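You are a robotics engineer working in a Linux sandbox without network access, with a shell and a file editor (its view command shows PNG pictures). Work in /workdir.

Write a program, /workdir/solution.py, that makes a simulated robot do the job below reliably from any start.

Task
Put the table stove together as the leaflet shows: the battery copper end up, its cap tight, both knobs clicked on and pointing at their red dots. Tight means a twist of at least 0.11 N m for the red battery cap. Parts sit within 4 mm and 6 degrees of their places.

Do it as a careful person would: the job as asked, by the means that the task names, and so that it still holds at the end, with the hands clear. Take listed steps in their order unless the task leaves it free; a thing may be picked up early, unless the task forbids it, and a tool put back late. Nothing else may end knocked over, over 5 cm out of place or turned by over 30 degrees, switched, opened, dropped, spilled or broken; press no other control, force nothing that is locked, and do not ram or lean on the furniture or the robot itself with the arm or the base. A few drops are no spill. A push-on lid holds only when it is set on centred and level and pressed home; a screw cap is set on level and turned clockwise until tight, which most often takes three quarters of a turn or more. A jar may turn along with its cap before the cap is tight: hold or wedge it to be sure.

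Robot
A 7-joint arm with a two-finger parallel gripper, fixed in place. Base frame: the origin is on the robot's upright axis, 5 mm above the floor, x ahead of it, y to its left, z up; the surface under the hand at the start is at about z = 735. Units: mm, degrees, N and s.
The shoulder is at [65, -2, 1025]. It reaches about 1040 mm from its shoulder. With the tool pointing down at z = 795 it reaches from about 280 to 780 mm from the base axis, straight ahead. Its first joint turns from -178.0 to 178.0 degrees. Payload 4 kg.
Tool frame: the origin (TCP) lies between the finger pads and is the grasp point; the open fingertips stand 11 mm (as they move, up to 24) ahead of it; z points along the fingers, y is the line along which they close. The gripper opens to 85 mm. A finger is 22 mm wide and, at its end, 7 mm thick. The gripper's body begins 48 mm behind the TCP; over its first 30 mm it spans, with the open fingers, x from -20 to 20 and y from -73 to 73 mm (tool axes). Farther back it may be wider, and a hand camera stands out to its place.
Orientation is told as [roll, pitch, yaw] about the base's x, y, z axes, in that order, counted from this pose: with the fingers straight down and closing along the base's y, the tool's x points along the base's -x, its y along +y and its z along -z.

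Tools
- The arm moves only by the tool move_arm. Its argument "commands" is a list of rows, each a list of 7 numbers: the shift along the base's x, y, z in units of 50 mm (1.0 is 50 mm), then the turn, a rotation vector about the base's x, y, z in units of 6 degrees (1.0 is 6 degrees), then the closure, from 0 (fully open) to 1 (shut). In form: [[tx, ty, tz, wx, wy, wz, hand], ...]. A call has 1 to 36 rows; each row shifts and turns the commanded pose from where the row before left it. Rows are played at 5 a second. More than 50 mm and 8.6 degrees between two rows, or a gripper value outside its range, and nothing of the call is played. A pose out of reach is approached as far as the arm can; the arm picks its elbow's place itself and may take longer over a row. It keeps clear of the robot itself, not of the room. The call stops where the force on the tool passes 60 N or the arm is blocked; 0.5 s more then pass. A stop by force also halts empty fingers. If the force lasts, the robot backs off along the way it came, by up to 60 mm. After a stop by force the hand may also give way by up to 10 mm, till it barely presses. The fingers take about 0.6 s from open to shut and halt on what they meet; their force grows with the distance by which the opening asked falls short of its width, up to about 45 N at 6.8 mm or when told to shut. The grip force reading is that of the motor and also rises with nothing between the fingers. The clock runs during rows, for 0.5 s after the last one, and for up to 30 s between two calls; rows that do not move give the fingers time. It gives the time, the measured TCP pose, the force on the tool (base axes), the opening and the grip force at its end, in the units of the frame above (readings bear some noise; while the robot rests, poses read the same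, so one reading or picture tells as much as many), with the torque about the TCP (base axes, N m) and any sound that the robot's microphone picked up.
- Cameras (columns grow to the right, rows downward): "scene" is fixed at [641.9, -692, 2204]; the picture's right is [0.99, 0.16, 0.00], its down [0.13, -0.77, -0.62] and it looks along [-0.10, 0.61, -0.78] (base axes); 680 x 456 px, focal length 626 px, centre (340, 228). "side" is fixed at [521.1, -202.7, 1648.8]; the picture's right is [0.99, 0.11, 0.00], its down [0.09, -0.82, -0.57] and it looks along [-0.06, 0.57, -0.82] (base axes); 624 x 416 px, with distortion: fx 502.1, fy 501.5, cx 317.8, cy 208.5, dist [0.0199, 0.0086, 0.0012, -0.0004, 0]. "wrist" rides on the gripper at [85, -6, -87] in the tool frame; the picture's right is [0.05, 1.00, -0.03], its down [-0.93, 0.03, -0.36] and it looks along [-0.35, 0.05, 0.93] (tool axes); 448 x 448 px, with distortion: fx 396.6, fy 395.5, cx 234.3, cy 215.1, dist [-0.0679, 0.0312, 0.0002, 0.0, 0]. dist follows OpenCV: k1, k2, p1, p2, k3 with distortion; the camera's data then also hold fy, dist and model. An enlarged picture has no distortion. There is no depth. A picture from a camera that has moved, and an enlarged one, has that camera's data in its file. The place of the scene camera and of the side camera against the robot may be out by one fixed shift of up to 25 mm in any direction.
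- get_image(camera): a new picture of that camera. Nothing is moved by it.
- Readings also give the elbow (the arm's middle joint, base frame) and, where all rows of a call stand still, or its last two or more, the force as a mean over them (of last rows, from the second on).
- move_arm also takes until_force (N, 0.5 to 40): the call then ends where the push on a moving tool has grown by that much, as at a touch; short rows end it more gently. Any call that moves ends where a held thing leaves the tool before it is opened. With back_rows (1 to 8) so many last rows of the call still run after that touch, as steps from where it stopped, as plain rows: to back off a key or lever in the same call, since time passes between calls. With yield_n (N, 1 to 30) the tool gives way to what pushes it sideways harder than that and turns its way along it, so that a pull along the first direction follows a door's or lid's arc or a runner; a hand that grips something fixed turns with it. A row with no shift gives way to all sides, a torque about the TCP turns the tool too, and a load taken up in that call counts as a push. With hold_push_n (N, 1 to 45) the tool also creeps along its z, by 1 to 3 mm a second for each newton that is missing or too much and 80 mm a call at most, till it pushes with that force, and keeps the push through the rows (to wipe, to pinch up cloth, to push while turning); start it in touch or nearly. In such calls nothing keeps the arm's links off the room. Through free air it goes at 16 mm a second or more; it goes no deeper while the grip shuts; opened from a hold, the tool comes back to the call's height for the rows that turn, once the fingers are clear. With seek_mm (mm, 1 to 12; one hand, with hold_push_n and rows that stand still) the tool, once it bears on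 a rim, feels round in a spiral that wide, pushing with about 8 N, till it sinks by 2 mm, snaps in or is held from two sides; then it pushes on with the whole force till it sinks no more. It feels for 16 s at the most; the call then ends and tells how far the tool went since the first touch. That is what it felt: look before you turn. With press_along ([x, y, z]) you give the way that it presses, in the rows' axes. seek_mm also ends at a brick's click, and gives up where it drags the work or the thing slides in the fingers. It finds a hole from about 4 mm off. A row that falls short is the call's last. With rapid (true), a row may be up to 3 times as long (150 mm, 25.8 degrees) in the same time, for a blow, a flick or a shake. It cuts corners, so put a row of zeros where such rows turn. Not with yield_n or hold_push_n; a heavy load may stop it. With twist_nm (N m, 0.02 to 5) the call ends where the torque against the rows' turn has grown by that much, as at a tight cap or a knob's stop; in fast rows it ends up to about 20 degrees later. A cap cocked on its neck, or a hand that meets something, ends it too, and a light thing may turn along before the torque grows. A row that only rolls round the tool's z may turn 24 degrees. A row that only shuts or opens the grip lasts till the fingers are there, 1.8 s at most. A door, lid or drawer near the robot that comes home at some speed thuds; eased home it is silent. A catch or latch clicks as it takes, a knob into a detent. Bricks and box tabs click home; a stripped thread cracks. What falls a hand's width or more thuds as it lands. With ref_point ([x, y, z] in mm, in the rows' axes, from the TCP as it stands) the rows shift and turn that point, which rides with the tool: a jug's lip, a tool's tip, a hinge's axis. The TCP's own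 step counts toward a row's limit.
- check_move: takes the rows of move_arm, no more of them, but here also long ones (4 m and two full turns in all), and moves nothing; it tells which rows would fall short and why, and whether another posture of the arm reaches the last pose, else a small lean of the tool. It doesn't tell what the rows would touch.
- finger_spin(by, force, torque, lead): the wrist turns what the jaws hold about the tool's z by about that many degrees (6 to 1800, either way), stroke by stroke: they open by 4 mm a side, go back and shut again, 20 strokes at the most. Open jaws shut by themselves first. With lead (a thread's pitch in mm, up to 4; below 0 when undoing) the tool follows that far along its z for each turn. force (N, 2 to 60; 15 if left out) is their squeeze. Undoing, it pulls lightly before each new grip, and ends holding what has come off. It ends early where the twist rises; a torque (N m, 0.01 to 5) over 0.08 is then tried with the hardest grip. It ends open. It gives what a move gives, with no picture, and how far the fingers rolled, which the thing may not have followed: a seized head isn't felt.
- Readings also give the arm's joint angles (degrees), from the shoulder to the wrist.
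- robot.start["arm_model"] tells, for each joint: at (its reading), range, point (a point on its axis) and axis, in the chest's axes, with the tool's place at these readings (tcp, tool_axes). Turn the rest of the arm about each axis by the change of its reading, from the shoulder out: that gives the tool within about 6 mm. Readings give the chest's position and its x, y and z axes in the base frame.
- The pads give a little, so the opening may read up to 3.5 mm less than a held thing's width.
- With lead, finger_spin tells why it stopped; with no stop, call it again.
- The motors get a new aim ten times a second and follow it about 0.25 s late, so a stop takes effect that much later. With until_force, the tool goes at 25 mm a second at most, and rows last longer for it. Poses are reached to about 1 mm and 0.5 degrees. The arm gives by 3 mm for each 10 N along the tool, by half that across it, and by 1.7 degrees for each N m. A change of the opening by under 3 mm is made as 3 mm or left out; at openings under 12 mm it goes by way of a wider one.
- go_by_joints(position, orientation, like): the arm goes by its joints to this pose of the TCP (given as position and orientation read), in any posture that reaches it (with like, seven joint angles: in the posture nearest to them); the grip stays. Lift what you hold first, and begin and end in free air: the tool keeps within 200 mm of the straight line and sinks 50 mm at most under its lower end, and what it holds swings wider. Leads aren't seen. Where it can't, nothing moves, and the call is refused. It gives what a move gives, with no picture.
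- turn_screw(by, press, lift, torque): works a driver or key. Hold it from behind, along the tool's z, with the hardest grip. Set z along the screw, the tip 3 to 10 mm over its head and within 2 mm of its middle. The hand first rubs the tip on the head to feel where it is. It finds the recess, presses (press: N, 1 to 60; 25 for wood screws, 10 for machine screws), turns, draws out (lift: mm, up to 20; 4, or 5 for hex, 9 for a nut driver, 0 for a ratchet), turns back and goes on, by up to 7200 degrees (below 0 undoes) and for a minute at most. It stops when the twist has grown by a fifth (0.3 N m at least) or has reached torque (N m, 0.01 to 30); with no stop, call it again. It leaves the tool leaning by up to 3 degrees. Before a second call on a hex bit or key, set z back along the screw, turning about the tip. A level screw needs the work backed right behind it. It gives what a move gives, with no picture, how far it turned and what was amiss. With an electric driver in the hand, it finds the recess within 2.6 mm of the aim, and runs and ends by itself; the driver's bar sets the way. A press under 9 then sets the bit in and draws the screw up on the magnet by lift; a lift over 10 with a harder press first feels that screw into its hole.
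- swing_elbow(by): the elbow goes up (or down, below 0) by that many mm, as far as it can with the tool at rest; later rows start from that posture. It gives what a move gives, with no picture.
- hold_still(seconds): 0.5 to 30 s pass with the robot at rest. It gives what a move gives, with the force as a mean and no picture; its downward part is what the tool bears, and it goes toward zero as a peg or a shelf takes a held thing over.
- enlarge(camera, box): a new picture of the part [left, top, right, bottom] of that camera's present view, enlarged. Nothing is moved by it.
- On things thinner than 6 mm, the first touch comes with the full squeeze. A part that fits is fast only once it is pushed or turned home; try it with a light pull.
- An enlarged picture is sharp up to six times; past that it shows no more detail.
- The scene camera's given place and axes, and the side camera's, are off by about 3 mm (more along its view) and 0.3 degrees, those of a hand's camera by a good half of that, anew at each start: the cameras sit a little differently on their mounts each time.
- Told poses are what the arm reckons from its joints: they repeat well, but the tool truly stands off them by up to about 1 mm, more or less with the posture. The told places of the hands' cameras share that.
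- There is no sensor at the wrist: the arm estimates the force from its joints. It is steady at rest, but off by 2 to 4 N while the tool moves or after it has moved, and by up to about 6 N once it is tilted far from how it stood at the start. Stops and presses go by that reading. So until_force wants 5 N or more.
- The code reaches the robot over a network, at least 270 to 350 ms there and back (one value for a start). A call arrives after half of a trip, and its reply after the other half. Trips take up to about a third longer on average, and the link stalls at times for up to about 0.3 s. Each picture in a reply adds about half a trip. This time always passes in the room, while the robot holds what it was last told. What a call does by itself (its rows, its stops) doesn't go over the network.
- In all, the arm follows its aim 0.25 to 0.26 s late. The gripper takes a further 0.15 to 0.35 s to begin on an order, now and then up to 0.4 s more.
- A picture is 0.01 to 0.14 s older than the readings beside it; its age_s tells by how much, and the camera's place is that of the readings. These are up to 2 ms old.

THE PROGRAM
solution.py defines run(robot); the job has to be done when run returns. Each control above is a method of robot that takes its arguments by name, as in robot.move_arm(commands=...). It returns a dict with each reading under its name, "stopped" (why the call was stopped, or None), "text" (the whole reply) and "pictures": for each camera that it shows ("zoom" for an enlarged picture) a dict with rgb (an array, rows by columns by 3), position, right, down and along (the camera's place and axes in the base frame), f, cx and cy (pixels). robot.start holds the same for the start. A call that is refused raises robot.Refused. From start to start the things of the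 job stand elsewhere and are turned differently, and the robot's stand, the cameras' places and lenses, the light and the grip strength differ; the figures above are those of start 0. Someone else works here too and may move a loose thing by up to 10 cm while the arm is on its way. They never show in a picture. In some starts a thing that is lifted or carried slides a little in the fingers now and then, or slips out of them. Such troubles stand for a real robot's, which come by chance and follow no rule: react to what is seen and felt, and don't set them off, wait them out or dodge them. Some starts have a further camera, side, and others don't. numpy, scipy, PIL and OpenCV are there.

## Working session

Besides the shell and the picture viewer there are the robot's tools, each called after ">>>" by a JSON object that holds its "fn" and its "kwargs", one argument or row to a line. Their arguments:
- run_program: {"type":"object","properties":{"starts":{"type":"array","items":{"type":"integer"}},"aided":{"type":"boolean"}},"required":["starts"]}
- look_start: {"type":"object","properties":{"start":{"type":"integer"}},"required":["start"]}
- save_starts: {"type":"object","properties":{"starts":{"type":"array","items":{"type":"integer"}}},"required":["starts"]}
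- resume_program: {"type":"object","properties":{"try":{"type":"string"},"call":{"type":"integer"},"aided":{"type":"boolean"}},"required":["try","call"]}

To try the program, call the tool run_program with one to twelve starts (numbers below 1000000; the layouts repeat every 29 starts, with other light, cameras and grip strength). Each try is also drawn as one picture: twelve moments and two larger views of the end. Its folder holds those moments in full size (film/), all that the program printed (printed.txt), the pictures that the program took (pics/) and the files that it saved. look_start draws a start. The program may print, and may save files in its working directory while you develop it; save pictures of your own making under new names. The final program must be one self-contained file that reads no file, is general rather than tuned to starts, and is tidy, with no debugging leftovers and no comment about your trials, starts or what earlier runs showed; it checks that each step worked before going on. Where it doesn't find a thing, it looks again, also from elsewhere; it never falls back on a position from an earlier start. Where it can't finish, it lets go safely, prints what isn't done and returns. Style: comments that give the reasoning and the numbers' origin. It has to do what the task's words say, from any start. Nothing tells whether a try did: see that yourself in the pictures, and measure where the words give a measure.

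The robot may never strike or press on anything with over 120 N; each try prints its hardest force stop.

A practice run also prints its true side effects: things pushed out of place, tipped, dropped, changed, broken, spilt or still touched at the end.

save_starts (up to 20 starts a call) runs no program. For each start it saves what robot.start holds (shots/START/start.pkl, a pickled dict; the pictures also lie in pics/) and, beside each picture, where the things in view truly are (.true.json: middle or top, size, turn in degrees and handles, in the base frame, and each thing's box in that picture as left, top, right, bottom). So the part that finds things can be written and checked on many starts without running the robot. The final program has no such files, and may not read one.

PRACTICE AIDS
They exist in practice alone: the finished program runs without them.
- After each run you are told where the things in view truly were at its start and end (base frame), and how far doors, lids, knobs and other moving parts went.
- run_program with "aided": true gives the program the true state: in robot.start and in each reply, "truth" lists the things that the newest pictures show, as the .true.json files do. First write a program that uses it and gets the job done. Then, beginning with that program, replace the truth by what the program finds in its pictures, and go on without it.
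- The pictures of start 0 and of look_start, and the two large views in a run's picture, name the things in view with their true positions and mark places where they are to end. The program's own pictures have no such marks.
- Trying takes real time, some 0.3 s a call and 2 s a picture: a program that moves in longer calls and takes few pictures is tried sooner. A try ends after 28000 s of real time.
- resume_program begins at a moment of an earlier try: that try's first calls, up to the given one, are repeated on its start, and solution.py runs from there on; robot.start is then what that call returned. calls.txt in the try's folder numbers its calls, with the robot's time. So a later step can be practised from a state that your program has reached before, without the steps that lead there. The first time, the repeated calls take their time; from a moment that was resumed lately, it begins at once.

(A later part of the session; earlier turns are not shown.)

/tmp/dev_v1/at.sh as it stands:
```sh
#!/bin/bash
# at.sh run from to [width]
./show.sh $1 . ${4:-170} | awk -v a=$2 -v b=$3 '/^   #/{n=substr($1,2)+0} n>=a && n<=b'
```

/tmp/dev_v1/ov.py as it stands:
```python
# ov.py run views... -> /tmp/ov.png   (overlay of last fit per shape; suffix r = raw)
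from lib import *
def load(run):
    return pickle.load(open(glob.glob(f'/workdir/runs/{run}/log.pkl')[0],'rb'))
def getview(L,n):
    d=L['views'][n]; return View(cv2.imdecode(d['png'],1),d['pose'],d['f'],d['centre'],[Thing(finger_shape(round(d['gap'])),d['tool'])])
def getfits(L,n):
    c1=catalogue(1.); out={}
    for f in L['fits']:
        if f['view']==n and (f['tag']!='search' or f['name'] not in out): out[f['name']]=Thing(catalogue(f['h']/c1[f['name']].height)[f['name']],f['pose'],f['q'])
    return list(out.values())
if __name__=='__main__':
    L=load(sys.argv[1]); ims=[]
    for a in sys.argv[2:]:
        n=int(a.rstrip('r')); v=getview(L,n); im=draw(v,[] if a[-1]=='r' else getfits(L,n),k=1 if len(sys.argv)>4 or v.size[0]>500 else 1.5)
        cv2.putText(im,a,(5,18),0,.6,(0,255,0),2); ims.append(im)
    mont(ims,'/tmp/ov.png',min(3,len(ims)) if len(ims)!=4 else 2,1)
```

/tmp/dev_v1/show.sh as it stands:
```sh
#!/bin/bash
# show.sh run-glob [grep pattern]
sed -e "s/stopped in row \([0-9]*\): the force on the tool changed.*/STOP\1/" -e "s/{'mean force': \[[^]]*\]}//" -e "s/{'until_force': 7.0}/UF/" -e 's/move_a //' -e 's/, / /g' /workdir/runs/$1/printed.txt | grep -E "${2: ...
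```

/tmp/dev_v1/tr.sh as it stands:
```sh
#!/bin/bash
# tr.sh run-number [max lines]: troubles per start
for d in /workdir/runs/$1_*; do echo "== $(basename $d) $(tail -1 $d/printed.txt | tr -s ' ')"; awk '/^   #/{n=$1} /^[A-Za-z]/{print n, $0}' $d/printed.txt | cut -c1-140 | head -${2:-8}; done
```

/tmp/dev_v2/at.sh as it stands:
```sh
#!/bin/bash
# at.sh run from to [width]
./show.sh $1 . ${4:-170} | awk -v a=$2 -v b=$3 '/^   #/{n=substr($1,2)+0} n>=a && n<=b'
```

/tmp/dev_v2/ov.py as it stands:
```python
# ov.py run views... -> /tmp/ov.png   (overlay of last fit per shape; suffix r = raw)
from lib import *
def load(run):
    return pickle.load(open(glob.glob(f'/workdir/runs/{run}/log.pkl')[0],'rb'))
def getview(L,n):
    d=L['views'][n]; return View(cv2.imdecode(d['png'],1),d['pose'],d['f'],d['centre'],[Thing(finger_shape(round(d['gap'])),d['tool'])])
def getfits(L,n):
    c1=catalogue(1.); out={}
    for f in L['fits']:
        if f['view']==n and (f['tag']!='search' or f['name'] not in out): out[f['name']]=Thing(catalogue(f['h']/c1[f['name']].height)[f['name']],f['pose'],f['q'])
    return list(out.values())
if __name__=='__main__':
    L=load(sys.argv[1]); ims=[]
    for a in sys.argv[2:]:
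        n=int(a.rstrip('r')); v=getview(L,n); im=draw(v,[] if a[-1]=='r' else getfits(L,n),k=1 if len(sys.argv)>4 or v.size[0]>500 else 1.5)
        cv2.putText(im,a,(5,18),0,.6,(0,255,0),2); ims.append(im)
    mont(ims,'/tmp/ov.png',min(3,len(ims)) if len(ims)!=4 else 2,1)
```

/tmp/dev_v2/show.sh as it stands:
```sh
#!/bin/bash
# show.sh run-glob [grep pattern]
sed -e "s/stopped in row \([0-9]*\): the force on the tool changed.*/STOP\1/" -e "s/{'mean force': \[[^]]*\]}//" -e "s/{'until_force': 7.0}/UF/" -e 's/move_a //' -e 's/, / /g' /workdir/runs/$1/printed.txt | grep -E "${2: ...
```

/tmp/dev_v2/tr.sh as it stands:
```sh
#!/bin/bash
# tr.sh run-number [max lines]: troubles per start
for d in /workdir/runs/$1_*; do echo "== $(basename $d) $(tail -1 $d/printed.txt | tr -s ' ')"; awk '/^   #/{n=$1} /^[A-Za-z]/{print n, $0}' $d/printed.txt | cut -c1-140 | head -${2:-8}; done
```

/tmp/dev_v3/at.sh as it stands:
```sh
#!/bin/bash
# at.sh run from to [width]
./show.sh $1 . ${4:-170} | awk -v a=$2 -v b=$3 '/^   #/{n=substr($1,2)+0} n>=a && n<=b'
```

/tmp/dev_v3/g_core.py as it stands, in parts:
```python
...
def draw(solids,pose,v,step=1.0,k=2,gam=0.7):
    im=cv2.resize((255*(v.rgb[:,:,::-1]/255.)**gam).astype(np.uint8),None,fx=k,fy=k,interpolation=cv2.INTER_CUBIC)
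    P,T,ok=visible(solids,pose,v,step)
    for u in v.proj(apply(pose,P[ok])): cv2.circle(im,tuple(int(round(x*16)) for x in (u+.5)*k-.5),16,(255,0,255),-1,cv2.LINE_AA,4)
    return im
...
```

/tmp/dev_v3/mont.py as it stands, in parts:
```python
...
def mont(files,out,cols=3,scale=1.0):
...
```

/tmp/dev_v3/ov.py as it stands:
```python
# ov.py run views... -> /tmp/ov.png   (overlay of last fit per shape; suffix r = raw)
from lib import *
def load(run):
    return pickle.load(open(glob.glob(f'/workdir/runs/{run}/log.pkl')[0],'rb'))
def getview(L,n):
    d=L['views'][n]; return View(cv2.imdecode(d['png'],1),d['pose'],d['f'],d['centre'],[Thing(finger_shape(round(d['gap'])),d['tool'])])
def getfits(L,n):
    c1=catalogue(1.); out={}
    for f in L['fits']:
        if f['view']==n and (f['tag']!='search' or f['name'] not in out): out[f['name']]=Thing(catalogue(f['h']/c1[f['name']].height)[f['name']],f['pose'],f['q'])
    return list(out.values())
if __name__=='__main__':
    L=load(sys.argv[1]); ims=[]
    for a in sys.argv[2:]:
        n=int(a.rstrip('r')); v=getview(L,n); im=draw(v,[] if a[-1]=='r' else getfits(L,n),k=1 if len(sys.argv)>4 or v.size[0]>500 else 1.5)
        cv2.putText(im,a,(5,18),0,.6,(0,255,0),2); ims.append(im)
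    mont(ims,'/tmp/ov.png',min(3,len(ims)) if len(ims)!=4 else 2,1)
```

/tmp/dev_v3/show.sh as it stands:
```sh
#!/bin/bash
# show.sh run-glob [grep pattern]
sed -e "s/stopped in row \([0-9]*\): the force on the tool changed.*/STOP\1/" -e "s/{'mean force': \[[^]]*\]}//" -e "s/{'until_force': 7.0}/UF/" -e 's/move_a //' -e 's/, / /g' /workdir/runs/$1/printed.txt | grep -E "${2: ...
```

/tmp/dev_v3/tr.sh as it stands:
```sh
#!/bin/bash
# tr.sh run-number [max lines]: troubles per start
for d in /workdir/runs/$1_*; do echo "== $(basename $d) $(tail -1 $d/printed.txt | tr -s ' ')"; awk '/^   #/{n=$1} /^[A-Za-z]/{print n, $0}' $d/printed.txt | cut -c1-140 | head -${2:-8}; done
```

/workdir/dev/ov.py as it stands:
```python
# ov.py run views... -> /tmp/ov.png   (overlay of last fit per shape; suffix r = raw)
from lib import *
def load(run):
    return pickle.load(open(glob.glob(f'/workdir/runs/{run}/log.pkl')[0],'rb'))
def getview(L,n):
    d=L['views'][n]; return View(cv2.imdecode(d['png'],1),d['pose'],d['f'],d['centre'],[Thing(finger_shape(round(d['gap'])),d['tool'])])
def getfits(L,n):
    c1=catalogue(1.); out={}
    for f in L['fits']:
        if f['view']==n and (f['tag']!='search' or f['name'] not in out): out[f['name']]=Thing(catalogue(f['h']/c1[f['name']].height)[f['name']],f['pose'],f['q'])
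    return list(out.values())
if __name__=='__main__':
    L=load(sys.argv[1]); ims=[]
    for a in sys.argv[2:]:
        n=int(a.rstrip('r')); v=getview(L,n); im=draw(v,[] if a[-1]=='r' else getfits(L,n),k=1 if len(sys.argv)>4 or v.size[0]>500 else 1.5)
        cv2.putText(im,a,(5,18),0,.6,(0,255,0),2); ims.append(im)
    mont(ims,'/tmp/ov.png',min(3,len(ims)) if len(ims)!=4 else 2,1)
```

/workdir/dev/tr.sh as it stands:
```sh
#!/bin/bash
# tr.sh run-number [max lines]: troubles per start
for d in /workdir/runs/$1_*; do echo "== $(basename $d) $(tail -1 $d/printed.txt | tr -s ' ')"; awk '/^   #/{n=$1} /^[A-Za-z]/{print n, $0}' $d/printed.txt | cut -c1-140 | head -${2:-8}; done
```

>>> {"fn": "run_program", "kwargs": {
  "starts": [20,24,7,10,22,27,28,19],
  "aided": true
}}

```text
start 20: the program ran to its end; ended at 780 s after 414 calls; force stops 0; side effects: none; picture: runs/021_start20/film.png
truly, at the start (base frame, mm): table stove middle [351.0, 463.0, 783.0], turned -38.0 degrees; drip bowl middle [-35.0, 671.0, 759.0], turned 162.0 degrees; large burner head middle [261.0, 817.0, 752.0], turned -50.0 degrees; large flame ring middle [110.0, 577.0, 758.0], turned 98.0 degrees; large burner lid middle [224.0, 624.0, 759.0], turned 98.0 degrees; iron pot stand middle [117.0, 762.0, 780.0], turned -126.0 degrees; drip bowl middle [679.0, 216.0, 759.0], turned 145.0 degrees; small burner head middle [606.0, 493.0, 761.0], turned -169.0 degrees; small flame ring middle [558.0, 282.0, 758.0], turned -14.0 degrees; small burner lid middle [598.0, 377.0, 759.0], turned 141.0 degrees; iron pot stand middle [813.0, 429.0, 777.0], turned -114.0 degrees; battery middle [604.0, 228.0, 776.0], turned 179.0 degrees; stove knob middle [98.0, 476.0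, 764.0], turned -94.0 degrees; stove knob middle [479.0, 217.0, 764.0], turned 151.0 degrees; red battery cap middle [633.0, 133.0, 763.0], turned 70.0 degrees
truly, at the end (base frame, mm): table stove middle [352.0, 463.0, 783.0], turned -38.0 degrees; drip bowl middle [310.0, 531.0, 809.0], turned 95.0 degrees; large burner head middle [311.0, 531.0, 820.0], turned -87.0 degrees; large flame ring middle [311.0, 532.0, 830.0], turned 90.0 degrees; large burner lid middle [312.0, 532.0, 837.0], turned 72.0 degrees; iron pot stand middle [310.0, 532.0, 829.0], turned -128.0 degrees; drip bowl middle [427.0, 440.0, 809.0], turned -164.0 degrees; small burner head middle [427.0, 439.0, 820.0], turned -146.0 degrees; small flame ring middle [428.0, 440.0, 830.0], turned 8.0 degrees; small burner lid middle [427.0, 440.0, 837.0], turned 162.0 degrees; iron pot stand middle [427.0, 440.0, 829.0], turned -128.0 degrees; battery middle [400.0, 331.0, 797.0], turned -161.0 degrees; stove knob middle [266.0, 426.0, 815.0], turned -38.0 degrees; stove knob middle [336.0, 371.0, 815.0], turned -38.0 degrees; red battery cap middle [399.0, 331.0, 814.0], turned 12.0 degrees; table stove leaflet middle [576.0, 729.0, 870.0], turned -42.0 degrees
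                                                                                                                                                                                                                                                                                                                                                                                                                                                                                                                                                                                                                                                                                                                                                                                                                                                                                                                                                                                                                                                                                                                                                                                                                                                                                                                                                                                                                                                                                                                                                                                                                                                                                                                                                                                                                                                                                                                                                                                                                                                                                                                                                                                                                                                                                                                                                                                                                                                                                                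                                                             
 END calls 414 t 780.0 cpu 74 mem 358

start 24: the program ran to its end; ended at 752 s after 392 calls; force stops 0; side effects: none; picture: runs/021_start24/film.png
truly, at the start (base frame, mm): table stove middle [436.0, 312.0, 783.0], turned -49.0 degrees; drip bowl middle [70.0, 421.0, 759.0], turned 135.0 degrees; large burner head middle [180.0, 504.0, 760.0], turned 59.0 degrees; large flame ring middle [240.0, 415.0, 757.0], turned 137.0 degrees; large burner lid middle [346.0, 575.0, 758.0], turned -82.0 degrees; iron pot stand middle [252.0, 651.0, 780.0], turned 34.0 degrees; drip bowl middle [699.0, -8.0, 759.0], turned 166.0 degrees; small burner head middle [589.0, 43.0, 760.0], turned 27.0 degrees; small flame ring middle [635.0, 156.0, 757.0], turned -43.0 degrees; small burner lid middle [709.0, 208.0, 758.0], turned -93.0 degrees; iron pot stand middle [830.0, 170.0, 780.0], turned -94.0 degrees; battery middle [597.0, 1.0, 776.0], turned 91.0 degrees; stove knob middle [160.0, 349.0, 764.0], turned 108.0 degrees; stove knob middle [649.0, -86.0, 764.0], turned -116.0 degrees; red battery cap middle [529.0, 26.0, 762.0], turned -162.0 degrees; table stove leaflet middle [659.0, 570.0, 873.0], turned -30.0 degrees
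truly, at the end (base frame, mm): table stove middle [436.0, 312.0, 783.0], turned -49.0 degrees; drip bowl middle [408.0, 391.0, 810.0], turned 85.0 degrees; large burner head middle [408.0, 391.0, 822.0], turned 40.0 degrees; large flame ring middle [408.0, 390.0, 833.0], turned 118.0 degrees; large burner lid middle [408.0, 390.0, 840.0], turned -99.0 degrees; iron pot stand middle [408.0, 392.0, 832.0], turned 40.0 degrees; drip bowl middle [509.0, 273.0, 810.0], turned -154.0 degrees; small burner head middle [509.0, 274.0, 822.0], turned 68.0 degrees; small flame ring middle [510.0, 274.0, 833.0], turned -32.0 degrees; small burner lid middle [509.0, 273.0, 840.0], turned -83.0 degrees; iron pot stand middle [508.0, 273.0, 832.0], turned -49.0 degrees; battery middle [458.0, 169.0, 798.0], turned 102.0 degrees; stove knob middle [341.0, 292.0, 817.0], turned -49.0 degrees; stove knob middle [401.0, 222.0, 817.0], turned -49.0 degrees; red battery cap middle [458.0, 168.0, 816.0], turned 102.0 degrees; table stove leaflet middle [659.0, 570.0, 873.0], turned -30.0 degrees
                                                                                                                                                                                                                                                                                                                                                                                                                                                                                                                                                                                                                                                                                                                                                                                                                                                                                                                                                                                                                                                                                                                                                                                                                                                                                                                                                        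                                                                                                                                                                                                                                                                                                                                                                                                                                                                                                                                                                                                                                                                                                                                                                                                                                                                                                                                                                                                                                                                                                                                                                                                     
 END calls 392 t 751.8 cpu 69 mem 353

start 7: the program ran to its end; ended at 1021 s after 526 calls; force stops 0; side effects: none; picture: runs/021_start7/film.png
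truly, at the start (base frame, mm): table stove middle [503.0, 445.0, 779.0], turned -131.0 degrees; drip bowl middle [71.0, 545.0, 757.0], turned 39.0 degrees; large burner head middle [380.0, 565.0, 757.0], turned -132.0 degrees; large flame ring middle [211.0, 513.0, 756.0], turned 97.0 degrees; large burner lid middle [254.0, 461.0, 757.0], turned -151.0 degrees; iron pot stand middle [282.0, 744.0, 777.0], turned 105.0 degrees; drip bowl middle [718.0, 151.0, 757.0], turned -29.0 degrees; small burner head middle [680.0, 319.0, 759.0], turned -115.0 degrees; small flame ring middle [637.0, 239.0, 756.0], turned -103.0 degrees; small burner lid middle [686.0, 49.0, 757.0], turned -52.0 degrees; iron pot stand middle [825.0, 252.0, 777.0], turned -175.0 degrees; battery middle [644.0, 180.0, 774.0], turned 85.0 degrees; stove knob middle [212.0, 390.0, 762.0], turned -125.0 degrees; stove knob middle [546.0, 128.0, 762.0], turned 116.0 degrees; red battery cap middle [616.0, 75.0, 761.0], turned 124.0 degrees
truly, at the end (base frame, mm): table stove middle [503.0, 445.0, 779.0], turned -131.0 degrees; drip bowl middle [478.0, 372.0, 804.0], turned 0.0 degrees; large burner head middle [572.0, 482.0, 816.0], turned -145.0 degrees; large flame ring middle [573.0, 483.0, 825.0], turned 56.0 degrees; large burner lid middle [573.0, 483.0, 832.0], turned -161.0 degrees; iron pot stand middle [478.0, 371.0, 824.0], turned 49.0 degrees; drip bowl middle [573.0, 481.0, 804.0], turned 23.0 degrees; small burner head middle [477.0, 372.0, 816.0], turned -97.0 degrees; small flame ring middle [478.0, 373.0, 825.0], turned -84.0 degrees; small burner lid middle [478.0, 373.0, 832.0], turned -3.0 degrees; iron pot stand middle [573.0, 481.0, 824.0], turned -131.0 degrees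; battery middle [372.0, 405.0, 793.0], turned 99.0 degrees; stove knob middle [471.0, 530.0, 810.0], turned -131.0 degrees; stove knob middle [414.0, 465.0, 810.0], turned -130.0 degrees; red battery cap middle [372.0, 405.0, 810.0], turned -85.0 degrees; grey draining board middle [684.0, 206.0, 745.0], turned -33.0 degrees
                                                                                                                                                                                                                                                                                                                                                                                                                                                                                                                                                                                                                                                                                                                                                                                                                                                                                                                                                                                                                                                                                                                                                                                                                                                                                                                                                                                                                                                                                                                                                                                                                                                                                                                                                                                                                                                                                                                                                                                                                                                                                                                                                        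                                                                                                                                                                                                                                                                                                                                                                                                   
 END calls 526 t 1021.2 cpu 152 mem 350

start 10: the program ran to its end; ended at 709 s after 382 calls; force stops 0; side effects: none; picture: runs/021_start10/film.png
truly, at the start (base frame, mm): table stove middle [521.0, 390.0, 772.0], turned 137.0 degrees; drip bowl middle [54.0, 562.0, 745.0], turned 83.0 degrees; large burner head middle [363.0, 639.0, 752.0], turned -143.0 degrees; large flame ring middle [292.0, 555.0, 749.0], turned 121.0 degrees; large burner lid middle [261.0, 465.0, 750.0], turned 82.0 degrees; iron pot stand middle [268.0, 683.0, 770.0], turned -4.0 degrees; drip bowl middle [685.0, 102.0, 750.0], turned 25.0 degrees; small burner head middle [739.0, 327.0, 752.0], turned 111.0 degrees; small flame ring middle [653.0, 201.0, 749.0], turned 85.0 degrees; small burner lid middle [600.0, 137.0, 750.0], turned -83.0 degrees; iron pot stand middle [875.0, 148.0, 769.0], turned 90.0 degrees; battery middle [542.0, 54.0, 767.0], turned 7.0 degrees; stove knob middle [223.0, 350.0, 755.0], turned 100.0 degrees; stove knob middle [512.0, 107.0, 755.0], turned -28.0 degrees; red battery cap middle [598.0, -5.0, 753.0], turned -171.0 degrees; grey draining board middle [696.0, 124.0, 738.0], turned -49.0 degrees
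truly, at the end (base frame, mm): table stove middle [522.0, 390.0, 772.0], turned 137.0 degrees; drip bowl middle [448.0, 419.0, 798.0], turned 41.0 degrees; large burner head middle [557.0, 320.0, 810.0], turned 174.0 degrees; large flame ring middle [558.0, 320.0, 820.0], turned 78.0 degrees; large burner lid middle [558.0, 320.0, 826.0], turned 39.0 degrees; iron pot stand middle [449.0, 419.0, 819.0], turned -43.0 degrees; drip bowl middle [557.0, 319.0, 798.0], turned 40.0 degrees; small burner head middle [448.0, 420.0, 810.0], turned 127.0 degrees; small flame ring middle [447.0, 420.0, 820.0], turned 102.0 degrees; small burner lid middle [448.0, 420.0, 826.0], turned -64.0 degrees; iron pot stand middle [556.0, 320.0, 819.0], turned 137.0 degrees; battery middle [485.0, 526.0, 786.0], turned 64.0 degrees; stove knob middle [544.0, 480.0, 804.0], turned 137.0 degrees; stove knob middle [610.0, 420.0, 804.0], turned 137.0 degrees; red battery cap middle [485.0, 525.0, 803.0], turned 37.0 degrees; table stove leaflet middle [681.0, 620.0, 861.0], turned -46.0 degrees
                                                                                                                                                                                                                                                                                                                                                                                                                                                                                                                                                                                                                                                                                                                                                                                                                                                                                                                                                                                                                                                                                                                                                                                                                                                                                                                                                           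                                                                                                                                                                                                                                                                                                                                                                                                                                                                                                                                                                                                                                                                                                                                                                                                                                                                                                                                                                                                                                                                                                                                                                                                  
 END calls 382 t 708.8 cpu 65 mem 352

start 22: the program ran to its end; ended at 778 s after 401 calls; force stops 0; side effects: none; picture: runs/021_start22/film.png
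truly, at the start (base frame, mm): table stove middle [413.0, 511.0, 784.0], turned -127.0 degrees; drip bowl middle [36.0, 560.0, 762.0], turned -75.0 degrees; large burner head middle [180.0, 551.0, 764.0], turned -152.0 degrees; large flame ring middle [260.0, 603.0, 760.0], turned -150.0 degrees; large burner lid middle [188.0, 688.0, 761.0], turned -7.0 degrees; iron pot stand middle [274.0, 830.0, 777.0], turned 36.0 degrees; drip bowl middle [692.0, 147.0, 762.0], turned 25.0 degrees; small burner head middle [714.0, 350.0, 764.0], turned -163.0 degrees; small flame ring middle [529.0, 204.0, 760.0], turned -138.0 degrees; small burner lid middle [576.0, 287.0, 761.0], turned -97.0 degrees; iron pot stand middle [812.0, 347.0, 782.0], turned -86.0 degrees; battery middle [597.0, 250.0, 778.0], turned -117.0 degrees; stove knob middle [135.0, 492.0, 767.0], turned 175.0 degrees; stove knob middle [454.0, 208.0, 763.0], turned 45.0 degrees; red battery cap middle [609.0, 137.0, 765.0], turned -50.0 degrees; grey draining board middle [665.0, 249.0, 750.0], turned -35.0 degrees
truly, at the end (base frame, mm): table stove middle [413.0, 511.0, 784.0], turned -127.0 degrees; drip bowl middle [478.0, 552.0, 809.0], turned -80.0 degrees; large burner head middle [478.0, 552.0, 820.0], turned 175.0 degrees; large flame ring middle [478.0, 552.0, 830.0], turned -156.0 degrees; large burner lid middle [479.0, 552.0, 837.0], turned -40.0 degrees; iron pot stand middle [479.0, 553.0, 829.0], turned 53.0 degrees; drip bowl middle [392.0, 438.0, 809.0], turned 78.0 degrees; small burner head middle [392.0, 437.0, 820.0], turned -139.0 degrees; small flame ring middle [392.0, 437.0, 830.0], turned -115.0 degrees; small burner lid middle [392.0, 437.0, 837.0], turned -70.0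 degrees; iron pot stand middle [392.0, 439.0, 829.0], turned -37.0 degrees; battery middle [287.0, 462.0, 798.0], turned -61.0 degrees; stove knob middle [375.0, 593.0, 815.0], turned -127.0 degrees; stove knob middle [323.0, 524.0, 815.0], turned -128.0 degrees; red battery cap middle [286.0, 461.0, 814.0], turned 54.0 degrees; green draining board middle [164.0, 646.0, 750.0], turned -39.0 degrees
                                                                                                                                                                                                                                                                                                                                                                                                                                                                                                                                                                                                                                                                                                                                                                                                                                                                                                                                                                                                                                                                                                                                                                                                                                                                                                                                                                                                                                                                                                                                                                                                                                                                                                                                                                                                                                                                                                                                                                                                                                                                            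                                                                                                                                                                                                                                                                                                                                                                                                                                                                                
 END calls 401 t 777.7 cpu 201 mem 354

start 27: the program ran to its end; ended at 780 s after 396 calls; force stops 0; side effects: none; picture: runs/021_start27/film.png
truly, at the start (base frame, mm): table stove middle [523.0, 280.0, 789.0], turned -47.0 degrees; drip bowl middle [134.0, 528.0, 766.0], turned -180.0 degrees; large burner head middle [246.0, 489.0, 768.0], turned 70.0 degrees; large flame ring middle [191.0, 420.0, 765.0], turned 51.0 degrees; large burner lid middle [384.0, 435.0, 766.0], turned 121.0 degrees; iron pot stand middle [358.0, 584.0, 787.0], turned -178.0 degrees; drip bowl middle [724.0, -86.0, 766.0], turned 12.0 degrees; small burner head middle [760.0, 256.0, 759.0], turned 166.0 degrees; small flame ring middle [654.0, 49.0, 765.0], turned 104.0 degrees; small burner lid middle [669.0, -159.0, 766.0], turned 15.0 degrees; iron pot stand middle [881.0, 38.0, 787.0], turned -8.0 degrees; battery middle [589.0, -60.0, 783.0], turned -101.0 degrees; stove knob middle [207.0, 361.0, 771.0], turned -140.0 degrees; stove knob middle [638.0, -116.0, 771.0], turned 110.0 degrees; red battery cap middle [599.0, 9.0, 770.0], turned -20.0 degrees; green draining board middle [286.0, 500.0, 755.0], turned -50.0 degrees
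truly, at the end (base frame, mm): table stove middle [523.0, 280.0, 789.0], turned -47.0 degrees; drip bowl middle [494.0, 352.0, 815.0], turned 163.0 degrees; large burner head middle [494.0, 352.0, 826.0], turned 52.0 degrees; large flame ring middle [494.0, 352.0, 836.0], turned 3.0 degrees; large burner lid middle [495.0, 353.0, 843.0], turned 104.0 degrees; iron pot stand middle [495.0, 353.0, 835.0], turned 133.0 degrees; drip bowl middle [593.0, 246.0, 815.0], turned 55.0 degrees; small burner head middle [593.0, 246.0, 826.0], turned 179.0 degrees; small flame ring middle [593.0, 246.0, 836.0], turned 117.0 degrees; small burner lid middle [593.0, 247.0, 843.0], turned 57.0 degrees; iron pot stand middle [594.0, 246.0, 835.0], turned 43.0 degrees; battery middle [549.0, 145.0, 803.0], turned -92.0 degrees; stove knob middle [434.0, 257.0, 821.0], turned -47.0 degrees; stove knob middle [494.0, 193.0, 821.0], turned -47.0 degrees; red battery cap middle [549.0, 145.0, 820.0], turned 131.0 degrees; grey draining board middle [716.0, 23.0, 755.0], turned -54.0 degrees
                                                                                                                                                                                                                                                                                                                                                                                                                                                                                                                                                                                                                                                                                                                                                                                                                                                                                                                                                                                                                                                                                                                                                                                                                                                                                                                                                            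                                                                                                                                                                                                                                                                                                                                                                                                                                                                                                                                                                                                                                                                                                                                                                                                                                                                                                                                                                                                                                                                                                                                                                                                 
 END calls 396 t 779.5 cpu 71 mem 350

start 28: the program ran to its end; ended at 830 s after 434 calls; force stops 0; side effects: none; picture: runs/021_start28/film.png
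truly, at the start (base frame, mm): table stove middle [471.0, 464.0, 783.0], turned 43.0 degrees; drip bowl middle [66.0, 621.0, 759.0], turned -115.0 degrees; large burner head middle [259.0, 672.0, 761.0], turned 85.0 degrees; large flame ring middle [237.0, 599.0, 757.0], turned 93.0 degrees; large burner lid middle [360.0, 781.0, 758.0], turned 7.0 degrees; iron pot stand middle [260.0, 828.0, 780.0], turned -129.0 degrees; drip bowl middle [682.0, 148.0, 759.0], turned 172.0 degrees; small burner head middle [627.0, 344.0, 761.0], turned -27.0 degrees; small flame ring middle [573.0, 218.0, 757.0], turned -173.0 degrees; small burner lid middle [696.0, 363.0, 758.0], turned 170.0 degrees; iron pot stand middle [792.0, 282.0, 780.0], turned 26.0 degrees; battery middle [630.0, 270.0, 776.0], turned -174.0 degrees; stove knob middle [247.0, 507.0, 764.0], turned -125.0 degrees; stove knob middle [564.0, 139.0, 764.0], turned -161.0 degrees; red battery cap middle [492.0, 192.0, 762.0], turned -51.0 degrees; green draining board middle [211.0, 679.0, 746.0], turned -34.0 degrees
truly, at the end (base frame, mm): table stove middle [471.0, 464.0, 783.0], turned 43.0 degrees; drip bowl middle [396.0, 434.0, 810.0], turned -162.0 degrees; large burner head middle [394.0, 434.0, 821.0], turned 68.0 degrees; large flame ring middle [394.0, 434.0, 831.0], turned 76.0 degrees; large burner lid middle [395.0, 434.0, 839.0], turned 18.0 degrees; iron pot stand middle [396.0, 434.0, 831.0], turned -137.0 degrees; drip bowl middle [507.0, 538.0, 810.0], turned -177.0 degrees; small burner head middle [506.0, 538.0, 821.0], turned -14.0 degrees; small flame ring middle [506.0, 539.0, 831.0], turned -159.0 degrees; small burner lid middle [506.0, 539.0, 839.0], turned -177.0 degrees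; iron pot stand middle [506.0, 538.0, 831.0], turned 43.0 degrees; battery middle [612.0, 492.0, 797.0], turned -131.0 degrees; stove knob middle [561.0, 434.0, 816.0], turned 43.0 degrees; stove knob middle [494.0, 372.0, 816.0], turned 43.0 degrees; red battery cap middle [612.0, 492.0, 815.0], turned 59.0 degrees; table stove leaflet middle [696.0, 740.0, 873.0], turned -49.0 degrees
                                                                                                                                                                                                                                                                                                                                                                                                                                                                                                                                                                                                                                                                                                                                                                                                                                                                                                                                                                                                                                                                                                                                                                                                                                                                                                                                                                                                                                                                                                                                                                                                                                                                                                                                                                                                                                                                                                                                                                                                                                                                                         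                                                                                                                                                                                                                                                                                                                                                                                                                                                                    
 END calls 434 t 829.5 cpu 72 mem 352

start 19: the program ran to its end; ended at 787 s after 409 calls; force stops 0; side effects: none; picture: runs/021_start19/film.png
truly, at the start (base frame, mm): table stove middle [329.0, 408.0, 788.0], turned -43.0 degrees; drip bowl middle [-85.0, 620.0, 764.0], turned 174.0 degrees; large burner head middle [318.0, 708.0, 756.0], turned 50.0 degrees; large flame ring middle [159.0, 595.0, 763.0], turned -154.0 degrees; large burner lid middle [97.0, 571.0, 764.0], turned -121.0 degrees; iron pot stand middle [146.0, 758.0, 785.0], turned -1.0 degrees; drip bowl middle [574.0, 149.0, 764.0], turned 112.0 degrees; small burner head middle [673.0, 369.0, 761.0], turned 139.0 degrees; small flame ring middle [516.0, 214.0, 763.0], turned -86.0 degrees; small burner lid middle [382.0, 149.0, 764.0], turned 35.0 degrees; iron pot stand middle [737.0, 267.0, 785.0], turned 151.0 degrees; battery middle [449.0, 107.0, 781.0], turned -134.0 degrees; stove knob middle [86.0, 466.0, 769.0], turned 152.0 degrees; stove knob middle [622.0, 77.0, 769.0], turned -157.0 degrees; red battery cap middle [447.0, 165.0, 768.0], turned -113.0 degrees; green draining board middle [68.0, 630.0, 752.0], turned -41.0 degrees
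truly, at the end (base frame, mm): table stove middle [329.0, 408.0, 788.0], turned -43.0 degrees; drip bowl middle [293.0, 481.0, 815.0], turned 133.0 degrees; large burner head middle [294.0, 481.0, 826.0], turned 38.0 degrees; large flame ring middle [294.0, 481.0, 836.0], turned -166.0 degrees; large burner lid middle [294.0, 481.0, 843.0], turned -134.0 degrees; iron pot stand middle [293.0, 482.0, 835.0], turned -43.0 degrees; drip bowl middle [405.0, 379.0, 815.0], turned 129.0 degrees; small burner head middle [405.0, 378.0, 826.0], turned 127.0 degrees; small flame ring middle [406.0, 379.0, 836.0], turned -67.0 degrees; small burner lid middle [406.0, 379.0, 843.0], turned 53.0 degrees; iron pot stand middle [405.0, 379.0, 835.0], turned 137.0 degrees; battery middle [367.0, 270.0, 802.0], turned -88.0 degrees; stove knob middle [239.0, 378.0, 821.0], turned -42.0 degrees; stove knob middle [306.0, 316.0, 821.0], turned -42.0 degrees; red battery cap middle [367.0, 270.0, 820.0], turned 99.0 degrees; table stove leaflet middle [610.0, 609.0, 873.0], turned -44.0 degrees
                                                                                                                                                                                                                                                                                                                                                                                                                                                                                                                                                                                                                                                                                                                                                                                                                                                                                                                                                                                                                                                                                                                                                                                                                                                                                                                                                      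                                                                                                                                                                                                                                                                                                                                                                                                                                                                                                                                                                                                                                                                                                                                                                                                                                                                                                                                                                                                                                                                                                                                                                                                       
 END calls 409 t 786.8 cpu 74 mem 352
```

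```bash
cd /workdir/dev; ./tr.sh 021 | cut -c1-200; cat caps.py; python3 caps.py 021; grep -hE "leant|blocked|robot's body" ../runs/021*/printed.txt | cut -c1-260 | head; ls ../runs/021_start7; grep -c "seek_mm" ../runs/02[01]*/printed.txt
```

```text
== 021_start10  END calls 382 t 708.8 cpu 65 mem 352
#380 The stove is put together.
== 021_start19  END calls 409 t 786.8 cpu 74 mem 352
#407 The stove is put together.
== 021_start20  END calls 414 t 780.0 cpu 74 mem 358
#154 large burner lid: the fingers missed the large burner lid
#412 The stove is put together.
== 021_start22  END calls 401 t 777.7 cpu 201 mem 354
#85 large burner head: the arm stopped in row 4: the held thing left the tool; the commanded pose is now the measured one
#399 The stove is put together.
== 021_start24  END calls 392 t 751.8 cpu 69 mem 353
#390 The stove is put together.
== 021_start27  END calls 396 t 779.5 cpu 71 mem 350
#394 The stove is put together.
== 021_start28  END calls 434 t 829.5 cpu 72 mem 352
#279 battery: the arm stopped in row 9: the held thing left the tool; the commanded pose is now the measured one
#432 The stove is put together.
== 021_start7  END calls 526 t 1021.2 cpu 152 mem 350
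#52 drip bowl: the boss isn't where it was
#101 drip bowl: the boss isn't where it was
#145 drip bowl: the boss isn't where it was
#524 The stove is put together.
import sys,re,glob,numpy as np
for d in sorted(glob.glob(f'/workdir/runs/{sys.argv[1]}_*')):
    t=open(d+'/printed.txt').read()
    m=re.findall(r'stove \[([^\]]*)\] \S+ scale ([\d.]+)',t)
    if not m or '> screw_tight' not in t: continue
    top=float(m[0][0].split()[2]); sc=float(m[0][1]); t=t[t.index('> screw_tight'):]
    z=[float(x.split()[2])-top-(2.1+10.45)*sc for x in re.findall(r'screw_tight battery cap q.* at\[([^\]]*)\]',t)]
    L=[l for l in t.split('\n') if l.startswith('   #')]; S=[i for i,l in enumerate(L) if 'twist_nm' in l]
    vec=lambda k,l:np.array(list(map(float,re.search(' '+k+r'\[([^\]]*)\]',l)[1].split(','))))
    s=''.join('S' if 'stopped' in L[i] else '.' for i in S)
    print(d.split('/')[-1],'z %.1f..%.1f'%(z[0],z[-1]),s,'Fmax %.0f'%max(np.hypot(*vec('F',L[i])[:2]) for i in S),'Tend %.2f'%(vec('T',L[S[-1]+4])[2]-vec('T',L[S[-1]+5])[2]))
021_start10 z 4.7..0.2 .........SSSS Fmax 5 Tend 0.30
021_start19 z 6.5..-0.1 .............SSS Fmax 4 Tend 0.31
021_start20 z 6.0..-0.4 ............SSS Fmax 4 Tend 0.39
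021_start22 z 5.1..-0.1 ...........SSS Fmax 7 Tend 0.37
021_start24 z 6.2..-0.1 .............SS Fmax 4 Tend 0.38
021_start27 z 6.6..-0.1 ..............SS Fmax 4 Tend 0.35
021_start28 z 7.4..0.1 ..............SSS Fmax 5 Tend 0.32
021_start7 z 5.2..0.2 ..........SSS Fmax 6 Tend 0.47
calls.txt
film
film.png
log.pkl
pics
printed.txt
solution.py
../runs/020_start18/printed.txt:0
../runs/020_start19/printed.txt:1
../runs/020_start20/printed.txt:0
../runs/020_start21/printed.txt:0
../runs/020_start23/printed.txt:0
../runs/020_start24/printed.txt:0
../runs/020_start25/printed.txt:0
../runs/020_start26/printed.txt:0
../runs/021_start10/printed.txt:0
../runs/021_start19/printed.txt:1
../runs/021_start20/printed.txt:2
../runs/021_start22/printed.txt:0
../runs/021_start24/printed.txt:0
../runs/021_start27/printed.txt:0
../runs/021_start28/printed.txt:0
../runs/021_start7/printed.txt:0
```

```bash
cd /workdir/dev; export OMP_NUM_THREADS=1 OPENBLAS_NUM_THREADS=1; ./at.sh 021_start7 43 52 200 | grep -v search;  ./at.sh 021_start7 53 200 200 | grep -E "plan |see_held|^  stove|line_up.* q0.[5-9]"|cut -c1-150; for r in 021_start19 021_start20; do ./show.sh $r . 170 | grep -E "seek_mm|see_held|line_up|UF" | grep -B11 seek_mm | head -14; done
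```

```text
   #43 79.8 n14  p[698.7 89.6 911.1] o[-0.3 -0.1 90.0] F[-3.7 -0.3 0.2] T[0.01 -0.42 0.09] g85.3/0.0 j[ 13  79 -93]  
   #44 80.8 n1  p[698.5 89.8 911.3] o[-0.3 -0.1 90.0] F[-3.6 -0.2 0.3] T[0.0 -0.41 0.09] g85.3/0.0 j[ 13  79 -93]  
  v11 measure_part drip bowl q0.93 s1.00 c1.0 at[716.9 150.6 757.4] tilt 0.5 d[-0.  -0.3  0.5] [-0.5  0.1  0. ] err[-1.1 -0.4  0.4] truetilt 0
> plan  #46
  plan 1.1s ('cost 0.82' 'width 3.5' 'lean pick 22 drop 22' array([-37.9 -37.9  30.3]))
   #47 87.4 n10  p[667.1 101.2 821.5] o[-22.4 0.2 134.7] F[-3.0 -0.7 -1.9] T[0.0 -0.23 -0.05] g15.1/0.1 j[-11  30 -36]  
  v12 pick drip bowl q0.87 s0.92 c1.0 at[717.  150.4 756.7] tilt 0.4 d[ 0.  -0.9  0.5] [-0.3  0.3  0. ] err[-1.  -0.6 -0.3] truetilt 0
   #49 90.9 n3 UF p[678.7 113.5 779.2] o[-22.4 -0.3 135.2] F[-3.6 -2.8 0.0] T[0.28 -0.13 -0.14] g15.1/0.1 j[-11  27 -35]  
   #50 92.4 n1  p[678.8 113.3 779.5] o[-22.4 -0.3 135.2] F[-3.7 -1.6 -0.2] T[0.11 -0.15 -0.14] g4.7/43.8 j[-11  28 -35]  
   #51 94.0 n1 {'until_force': 14.0} p[678.2 113.5 799.4] o[-22.4 -0.3 135.2] F[-0.5 -0.4 -2.2] T[0.0 0.22 -0.04] g4.7/43.8 j[-11  30 -36]  
   #52 97.5 n13  p[576.3 410.4 878.8] o[-22.5 0.0 -175.9] F[-1.7 0.6 -0.4] T[-0.17 -0.06 -0.13] g4.7/43.9 j[-22  54 -25]  
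  v13 see_held drip bowl q0.77 s0.81 c1.0 at[572.3 463.1 856.2] tilt 0.2 d[-0.2 -0.7  0.8] [-0.  -0.2 -0.1] err[ 0.3 -0.9 -0.8] truetilt 0
  v13 line_up boss q0.29 s0.23 c1.0 at[572.4 479.5 807.6] tilt 0.0 d[ 0.9 -1.  -0. ] [0. 0. 0.] 
  v13 line_up boss q0.28 s0.17 c0.4 at[575.7 480.7 807.7] tilt 0.0 d[-1.8  0.3  0. ] [-0.  0.  0.] 
  v13 line_up boss q0.24 s0.22 c0.4 at[575.  489.6 807.7] tilt 0.0 d[0.5 3.9 0.1] [-0. -0.  0.] 
  v13 line_up boss q0.23 s0.31 c0.6 at[570.1 485.2 807.6] tilt 0.0 d[ 1.6 -0.4 -0. ] [-0. -0. -0.] 
  v13 line_up boss q0.17 s0.37 c0.5 at[567.  482.7 807.7] tilt 0.0 d[1.5 2.3 0. ] [-0.  0. -0.] 
  v13 line_up boss q0.13 s0.28 c0.5 at[567.7 475.6 807.7] tilt 0.0 d[-0.8  0.4  0. ] [ 0. -0. -0.] 
  v13 line_up boss q0.28 s0.23 c0.8 at[571.9 477.3 807.7] tilt 0.0 d[-2.6  2.1  0.1] [-0. -0. -0.] 
drip bowl: the boss isn't where it was
  stove [504.1 442.2 797.4] -131.3 8.2s
  stove [503.  444.  797.4] -130.9 scale 0.9771 level 739.8 [{'name': 'table stove' 'centre': [503.0 445.0 779.0] 'size': [297.0 219.0 78.0] 'yaw': -1
> plan  #95
  plan 1.0s ('cost 0.82' 'width 3.5' 'lean pick 23 drop 22' array([-37.9 -37.9  30.3]))
  v25 see_held drip bowl q0.76 s0.81 c1.0 at[571.8 462.3 855.9] tilt 0.2 d[-0.3 -0.6  0.7] [-0.  -0.3 -0.1] err[-0.2 -0.7 -1.1] truetilt 0
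  stove [504.  442.2 797.4] -131.2 4.3s
  stove [503.1 443.9 797.4] -131.0 scale 0.9771 level 739.8 [{'name': 'table stove' 'centre': [503.0 445.0 779.0] 'size': [297.0 219.0 78.0] 'yaw': -1
> plan  #139
  plan 0.9s ('cost 0.82' 'width 3.5' 'lean pick 22 drop 22' array([-37.9 -37.9  30.3]))
  v36 see_held drip bowl q0.79 s0.79 c1.0 at[573.  462.3 856.1] tilt 0.3 d[-0.1 -1.1  0.7] [-0.   0.1  0. ] err[-0.  -0.7 -0.9] truetilt 0
  stove [504.2 442.1 797.4] -131.3 8.7s
  stove [503.  444.  797.4] -130.9 scale 0.9771 level 739.8 [{'name': 'table stove' 'centre': [503.0 445.0 779.0] 'size': [297.0 219.0 78.0] 'yaw': -1
> plan  #188
  plan 1.0s ('cost 0.82' 'width 3.5' 'lean pick 23 drop 22' array([-37.9 -37.9  30.3]))
  v48 see_held drip bowl q0.79 s0.79 c1.0 at[572.5 461.7 855.7] tilt 0.3 d[-0.2 -1.   0.5] [-0.1  0.2  0.1] err[-0.5 -1.3 -1.3] truetilt 0
  v49 see_held drip bowl q0.81 s0.80 c1.0 at[571.4 480.2 828.1] tilt 0.4 d[-0.3  0.6  0.6] [-0.  -0.1 -0.1] err[-0.6 -0.8 -0.9] truetilt 0
  v49 line_up boss q0.79 s0.50 c1.0 at[571.7 480.  807.5] tilt 0.0 d[ 0.2 -0.4 -0.1] [-0.  0.  0.] 
   #228 427.3 n3 UF p[86.9 466.5 795.9] o[0.2 -0.2 61.3] F[0.9 -1.2 0.7] T[0.12 -0.05 0.24] g23.2/0.1 j[ -7  39 148]  
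  v73 see_held knob q0.78 s0.76 c1.0 at[238.6 379.7 875.2] tilt 0.7 d[ 0.2  0.4 -0.8] [ 0.4 -0.4 -0. ] err[-0.4 -0.3 -0.8] truetilt 0
  v73 line_up spindle q0.78 s1.00 c0.4 at[238.3 377.6 812.9] tilt 0.0 d[ 0.6 -0.8 -0.1] [ 0.  0. -0.] 
  v74 see_held knob q0.78 s0.77 c1.0 at[238.7 377.9 846.2] tilt 0.1 d[0.4 0.2 0.7] [-0.2  0.2 -0. ] err[-1.3 -0.1  0.2] truetilt 0
  v74 line_up spindle q0.00 s0.00 c1.0 at[238.3 377.6 812.9] tilt 0.0 d[0. 0. 0.] [0. 0. 0.] 
   #237 446.0 n12 UF p[237.1 377.4 855.9] o[0.0 -0.4 -132.8] F[0.1 -1.2 -0.2] T[0.37 -0.16 0.2] g11.6/44.9 j[33 47  4] STOP7
  v75 see_held knob q0.75 s0.76 c1.0 at[238.8 377.2 875.4] tilt 0.2 d[-0.3 -0.5 -0.7] [ 0.2 -0.1  0. ] err[-1.2 -0.8 -0.6] truetilt 0
  v75 line_up spindle q0.74 s1.00 c0.5 at[238.3 377.4 812.9] tilt 0.0 d[-0.  -0.2 -0. ] [0. 0. 0.] 
  v76 see_held knob q0.76 s0.75 c1.0 at[238.  377.9 845.6] tilt 0.2 d[0.3 0.2 0.5] [-0.2  0.2 -0. ] err[-1.  -0.1  0.6] truetilt 0
  v76 line_up spindle q0.00 s0.00 c1.0 at[238.3 377.4 812.9] tilt 0.0 d[0. 0. 0.] [0. 0. 0.] 
   #245 458.1 n12 UF p[237.7 377.6 855.3] o[0.5 -0.5 -132.2] F[0.4 -1.0 0.9] T[0.18 0.03 0.2] g11.6/45.1 j[23 46 -2] STOP7
   #246 461.1 n3 {'hold_push_n': 8 'seek_mm': 4 'press_along': [0 0 -1]} p[237.4 377.2 848.5] o[0.2 -0.3 -132.2] F[0.0 -0.3 0.5] T[0.13 -0.03 0.22] g11.6/45.0 j[22 44 -2]
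   #238 431.4 n3 UF p[97.3 477.9 791.4] o[0.0 -0.1 175.7] F[-0.9 -0.9 0.4] T[0.15 -0.2 0.03] g23.1/0.1 j[ 15  41 -76]  
  v77 see_held knob q0.78 s0.70 c1.0 at[264.9 428.4 869.4] tilt 0.5 d[-0.2 -0.1 -1.2] [ 0.4 -0.3 -0. ] err[-0.1  0.4 -0.6] truetilt 0
  v77 line_up spindle q0.77 s1.00 c0.1 at[265.9 426.6 807.8] tilt 0.0 d[ 0.4 -1.  -0. ] [ 0.  0. -0.] 
  v78 see_held knob q0.80 s0.72 c1.0 at[265.6 426.5 839.5] tilt 0.2 d[-0.1  0.5 -0.2] [-0.  0. -0.] err[-0.4  0.5 -0.5] truetilt 1
  v78 line_up spindle q0.00 s0.00 c1.0 at[265.9 426.6 807.9] tilt 0.0 d[0. 0. 0.] [0. 0. 0.] 
   #246 445.2 n12 UF p[265.7 426.4 850.2] o[0.1 -0.4 -128.0] F[-0.9 -1.3 1.1] T[0.09 0.01 0.04] g11.2/48.4 j[ 5 49 -9] STOP9
  v79 see_held knob q0.79 s0.71 c1.0 at[266.2 426.9 870.5] tilt 0.2 d[ 0.1 -0.4 -0. ] [-0.  0. -0.] err[-0.8 -0.1 -0.5] truetilt 0
  v79 line_up spindle q0.79 s1.00 c0.0 at[265.8 426.5 807.8] tilt 0.0 d[-0.1 -0.  -0.1] [ 0.  0. -0.] 
  v80 see_held knob q0.79 s0.71 c1.0 at[266.1 426.3 839.6] tilt 0.2 d[-0.   0.   0.2] [-0.  0. -0.] err[-0.9  0.3 -0.4] truetilt 0
  v80 line_up spindle q0.00 s0.00 c1.0 at[265.8 426.5 807.9] tilt 0.0 d[0. 0. 0.] [0. 0. 0.] 
   #253 456.1 n12 UF p[266.2 426.7 850.7] o[0.1 -0.3 -128.0] F[-0.2 -1.2 1.1] T[0.18 -0.01 0.18] g11.2/48.9 j[ 4 49 -9] STOP9
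   #254 460.7 n3 {'hold_push_n': 8 'seek_mm': 4 'press_along': [0 0 -1]} p[265.7 425.3 843.6] o[-0.4 0.3 -128.1] F[-1.4 -1.0 0.7] T[0.19 -0.15 0.13] g11.2/49.1 j[ 4 46 -9
   #269 493.6 n3 UF p[480.7 217.7 791.4] o[-0.1 0.0 60.8] F[-0.8 -1.3 0.0] T[0.18 -0.06 0.16] g22.9/0.1 j[  23   42 -126]  
  v85 see_held knob q0.80 s0.70 c1.0 at[336.  372.1 869.6] tilt 0.6 d[-0.3 -0.2 -1.2] [ 0.2 -0.2 -0. ] err[-1.   0.1 -0.4] truetilt 0
```

```bash
cd /workdir/dev; export OMP_NUM_THREADS=1 OPENBLAS_NUM_THREADS=1; cat > mv1.py <<'E'
from ov import *
ims=[]
for a in sys.argv[1:]:
    r,n=a.split(':'); L=load(r); k=int(n); v=getview(L,k)
    for f in ([],getfits(L,k)[:2]): ims.append(cv2.resize(draw(v,f,k=448/v.size[0],label=False),(448,448)))
mont(ims,'/tmp/ov.png',4,1)
E
python3 mv1.py 021_start7:13 021_start20:77 021_start20:78 021_start19:73
```

```text
(no output)
```

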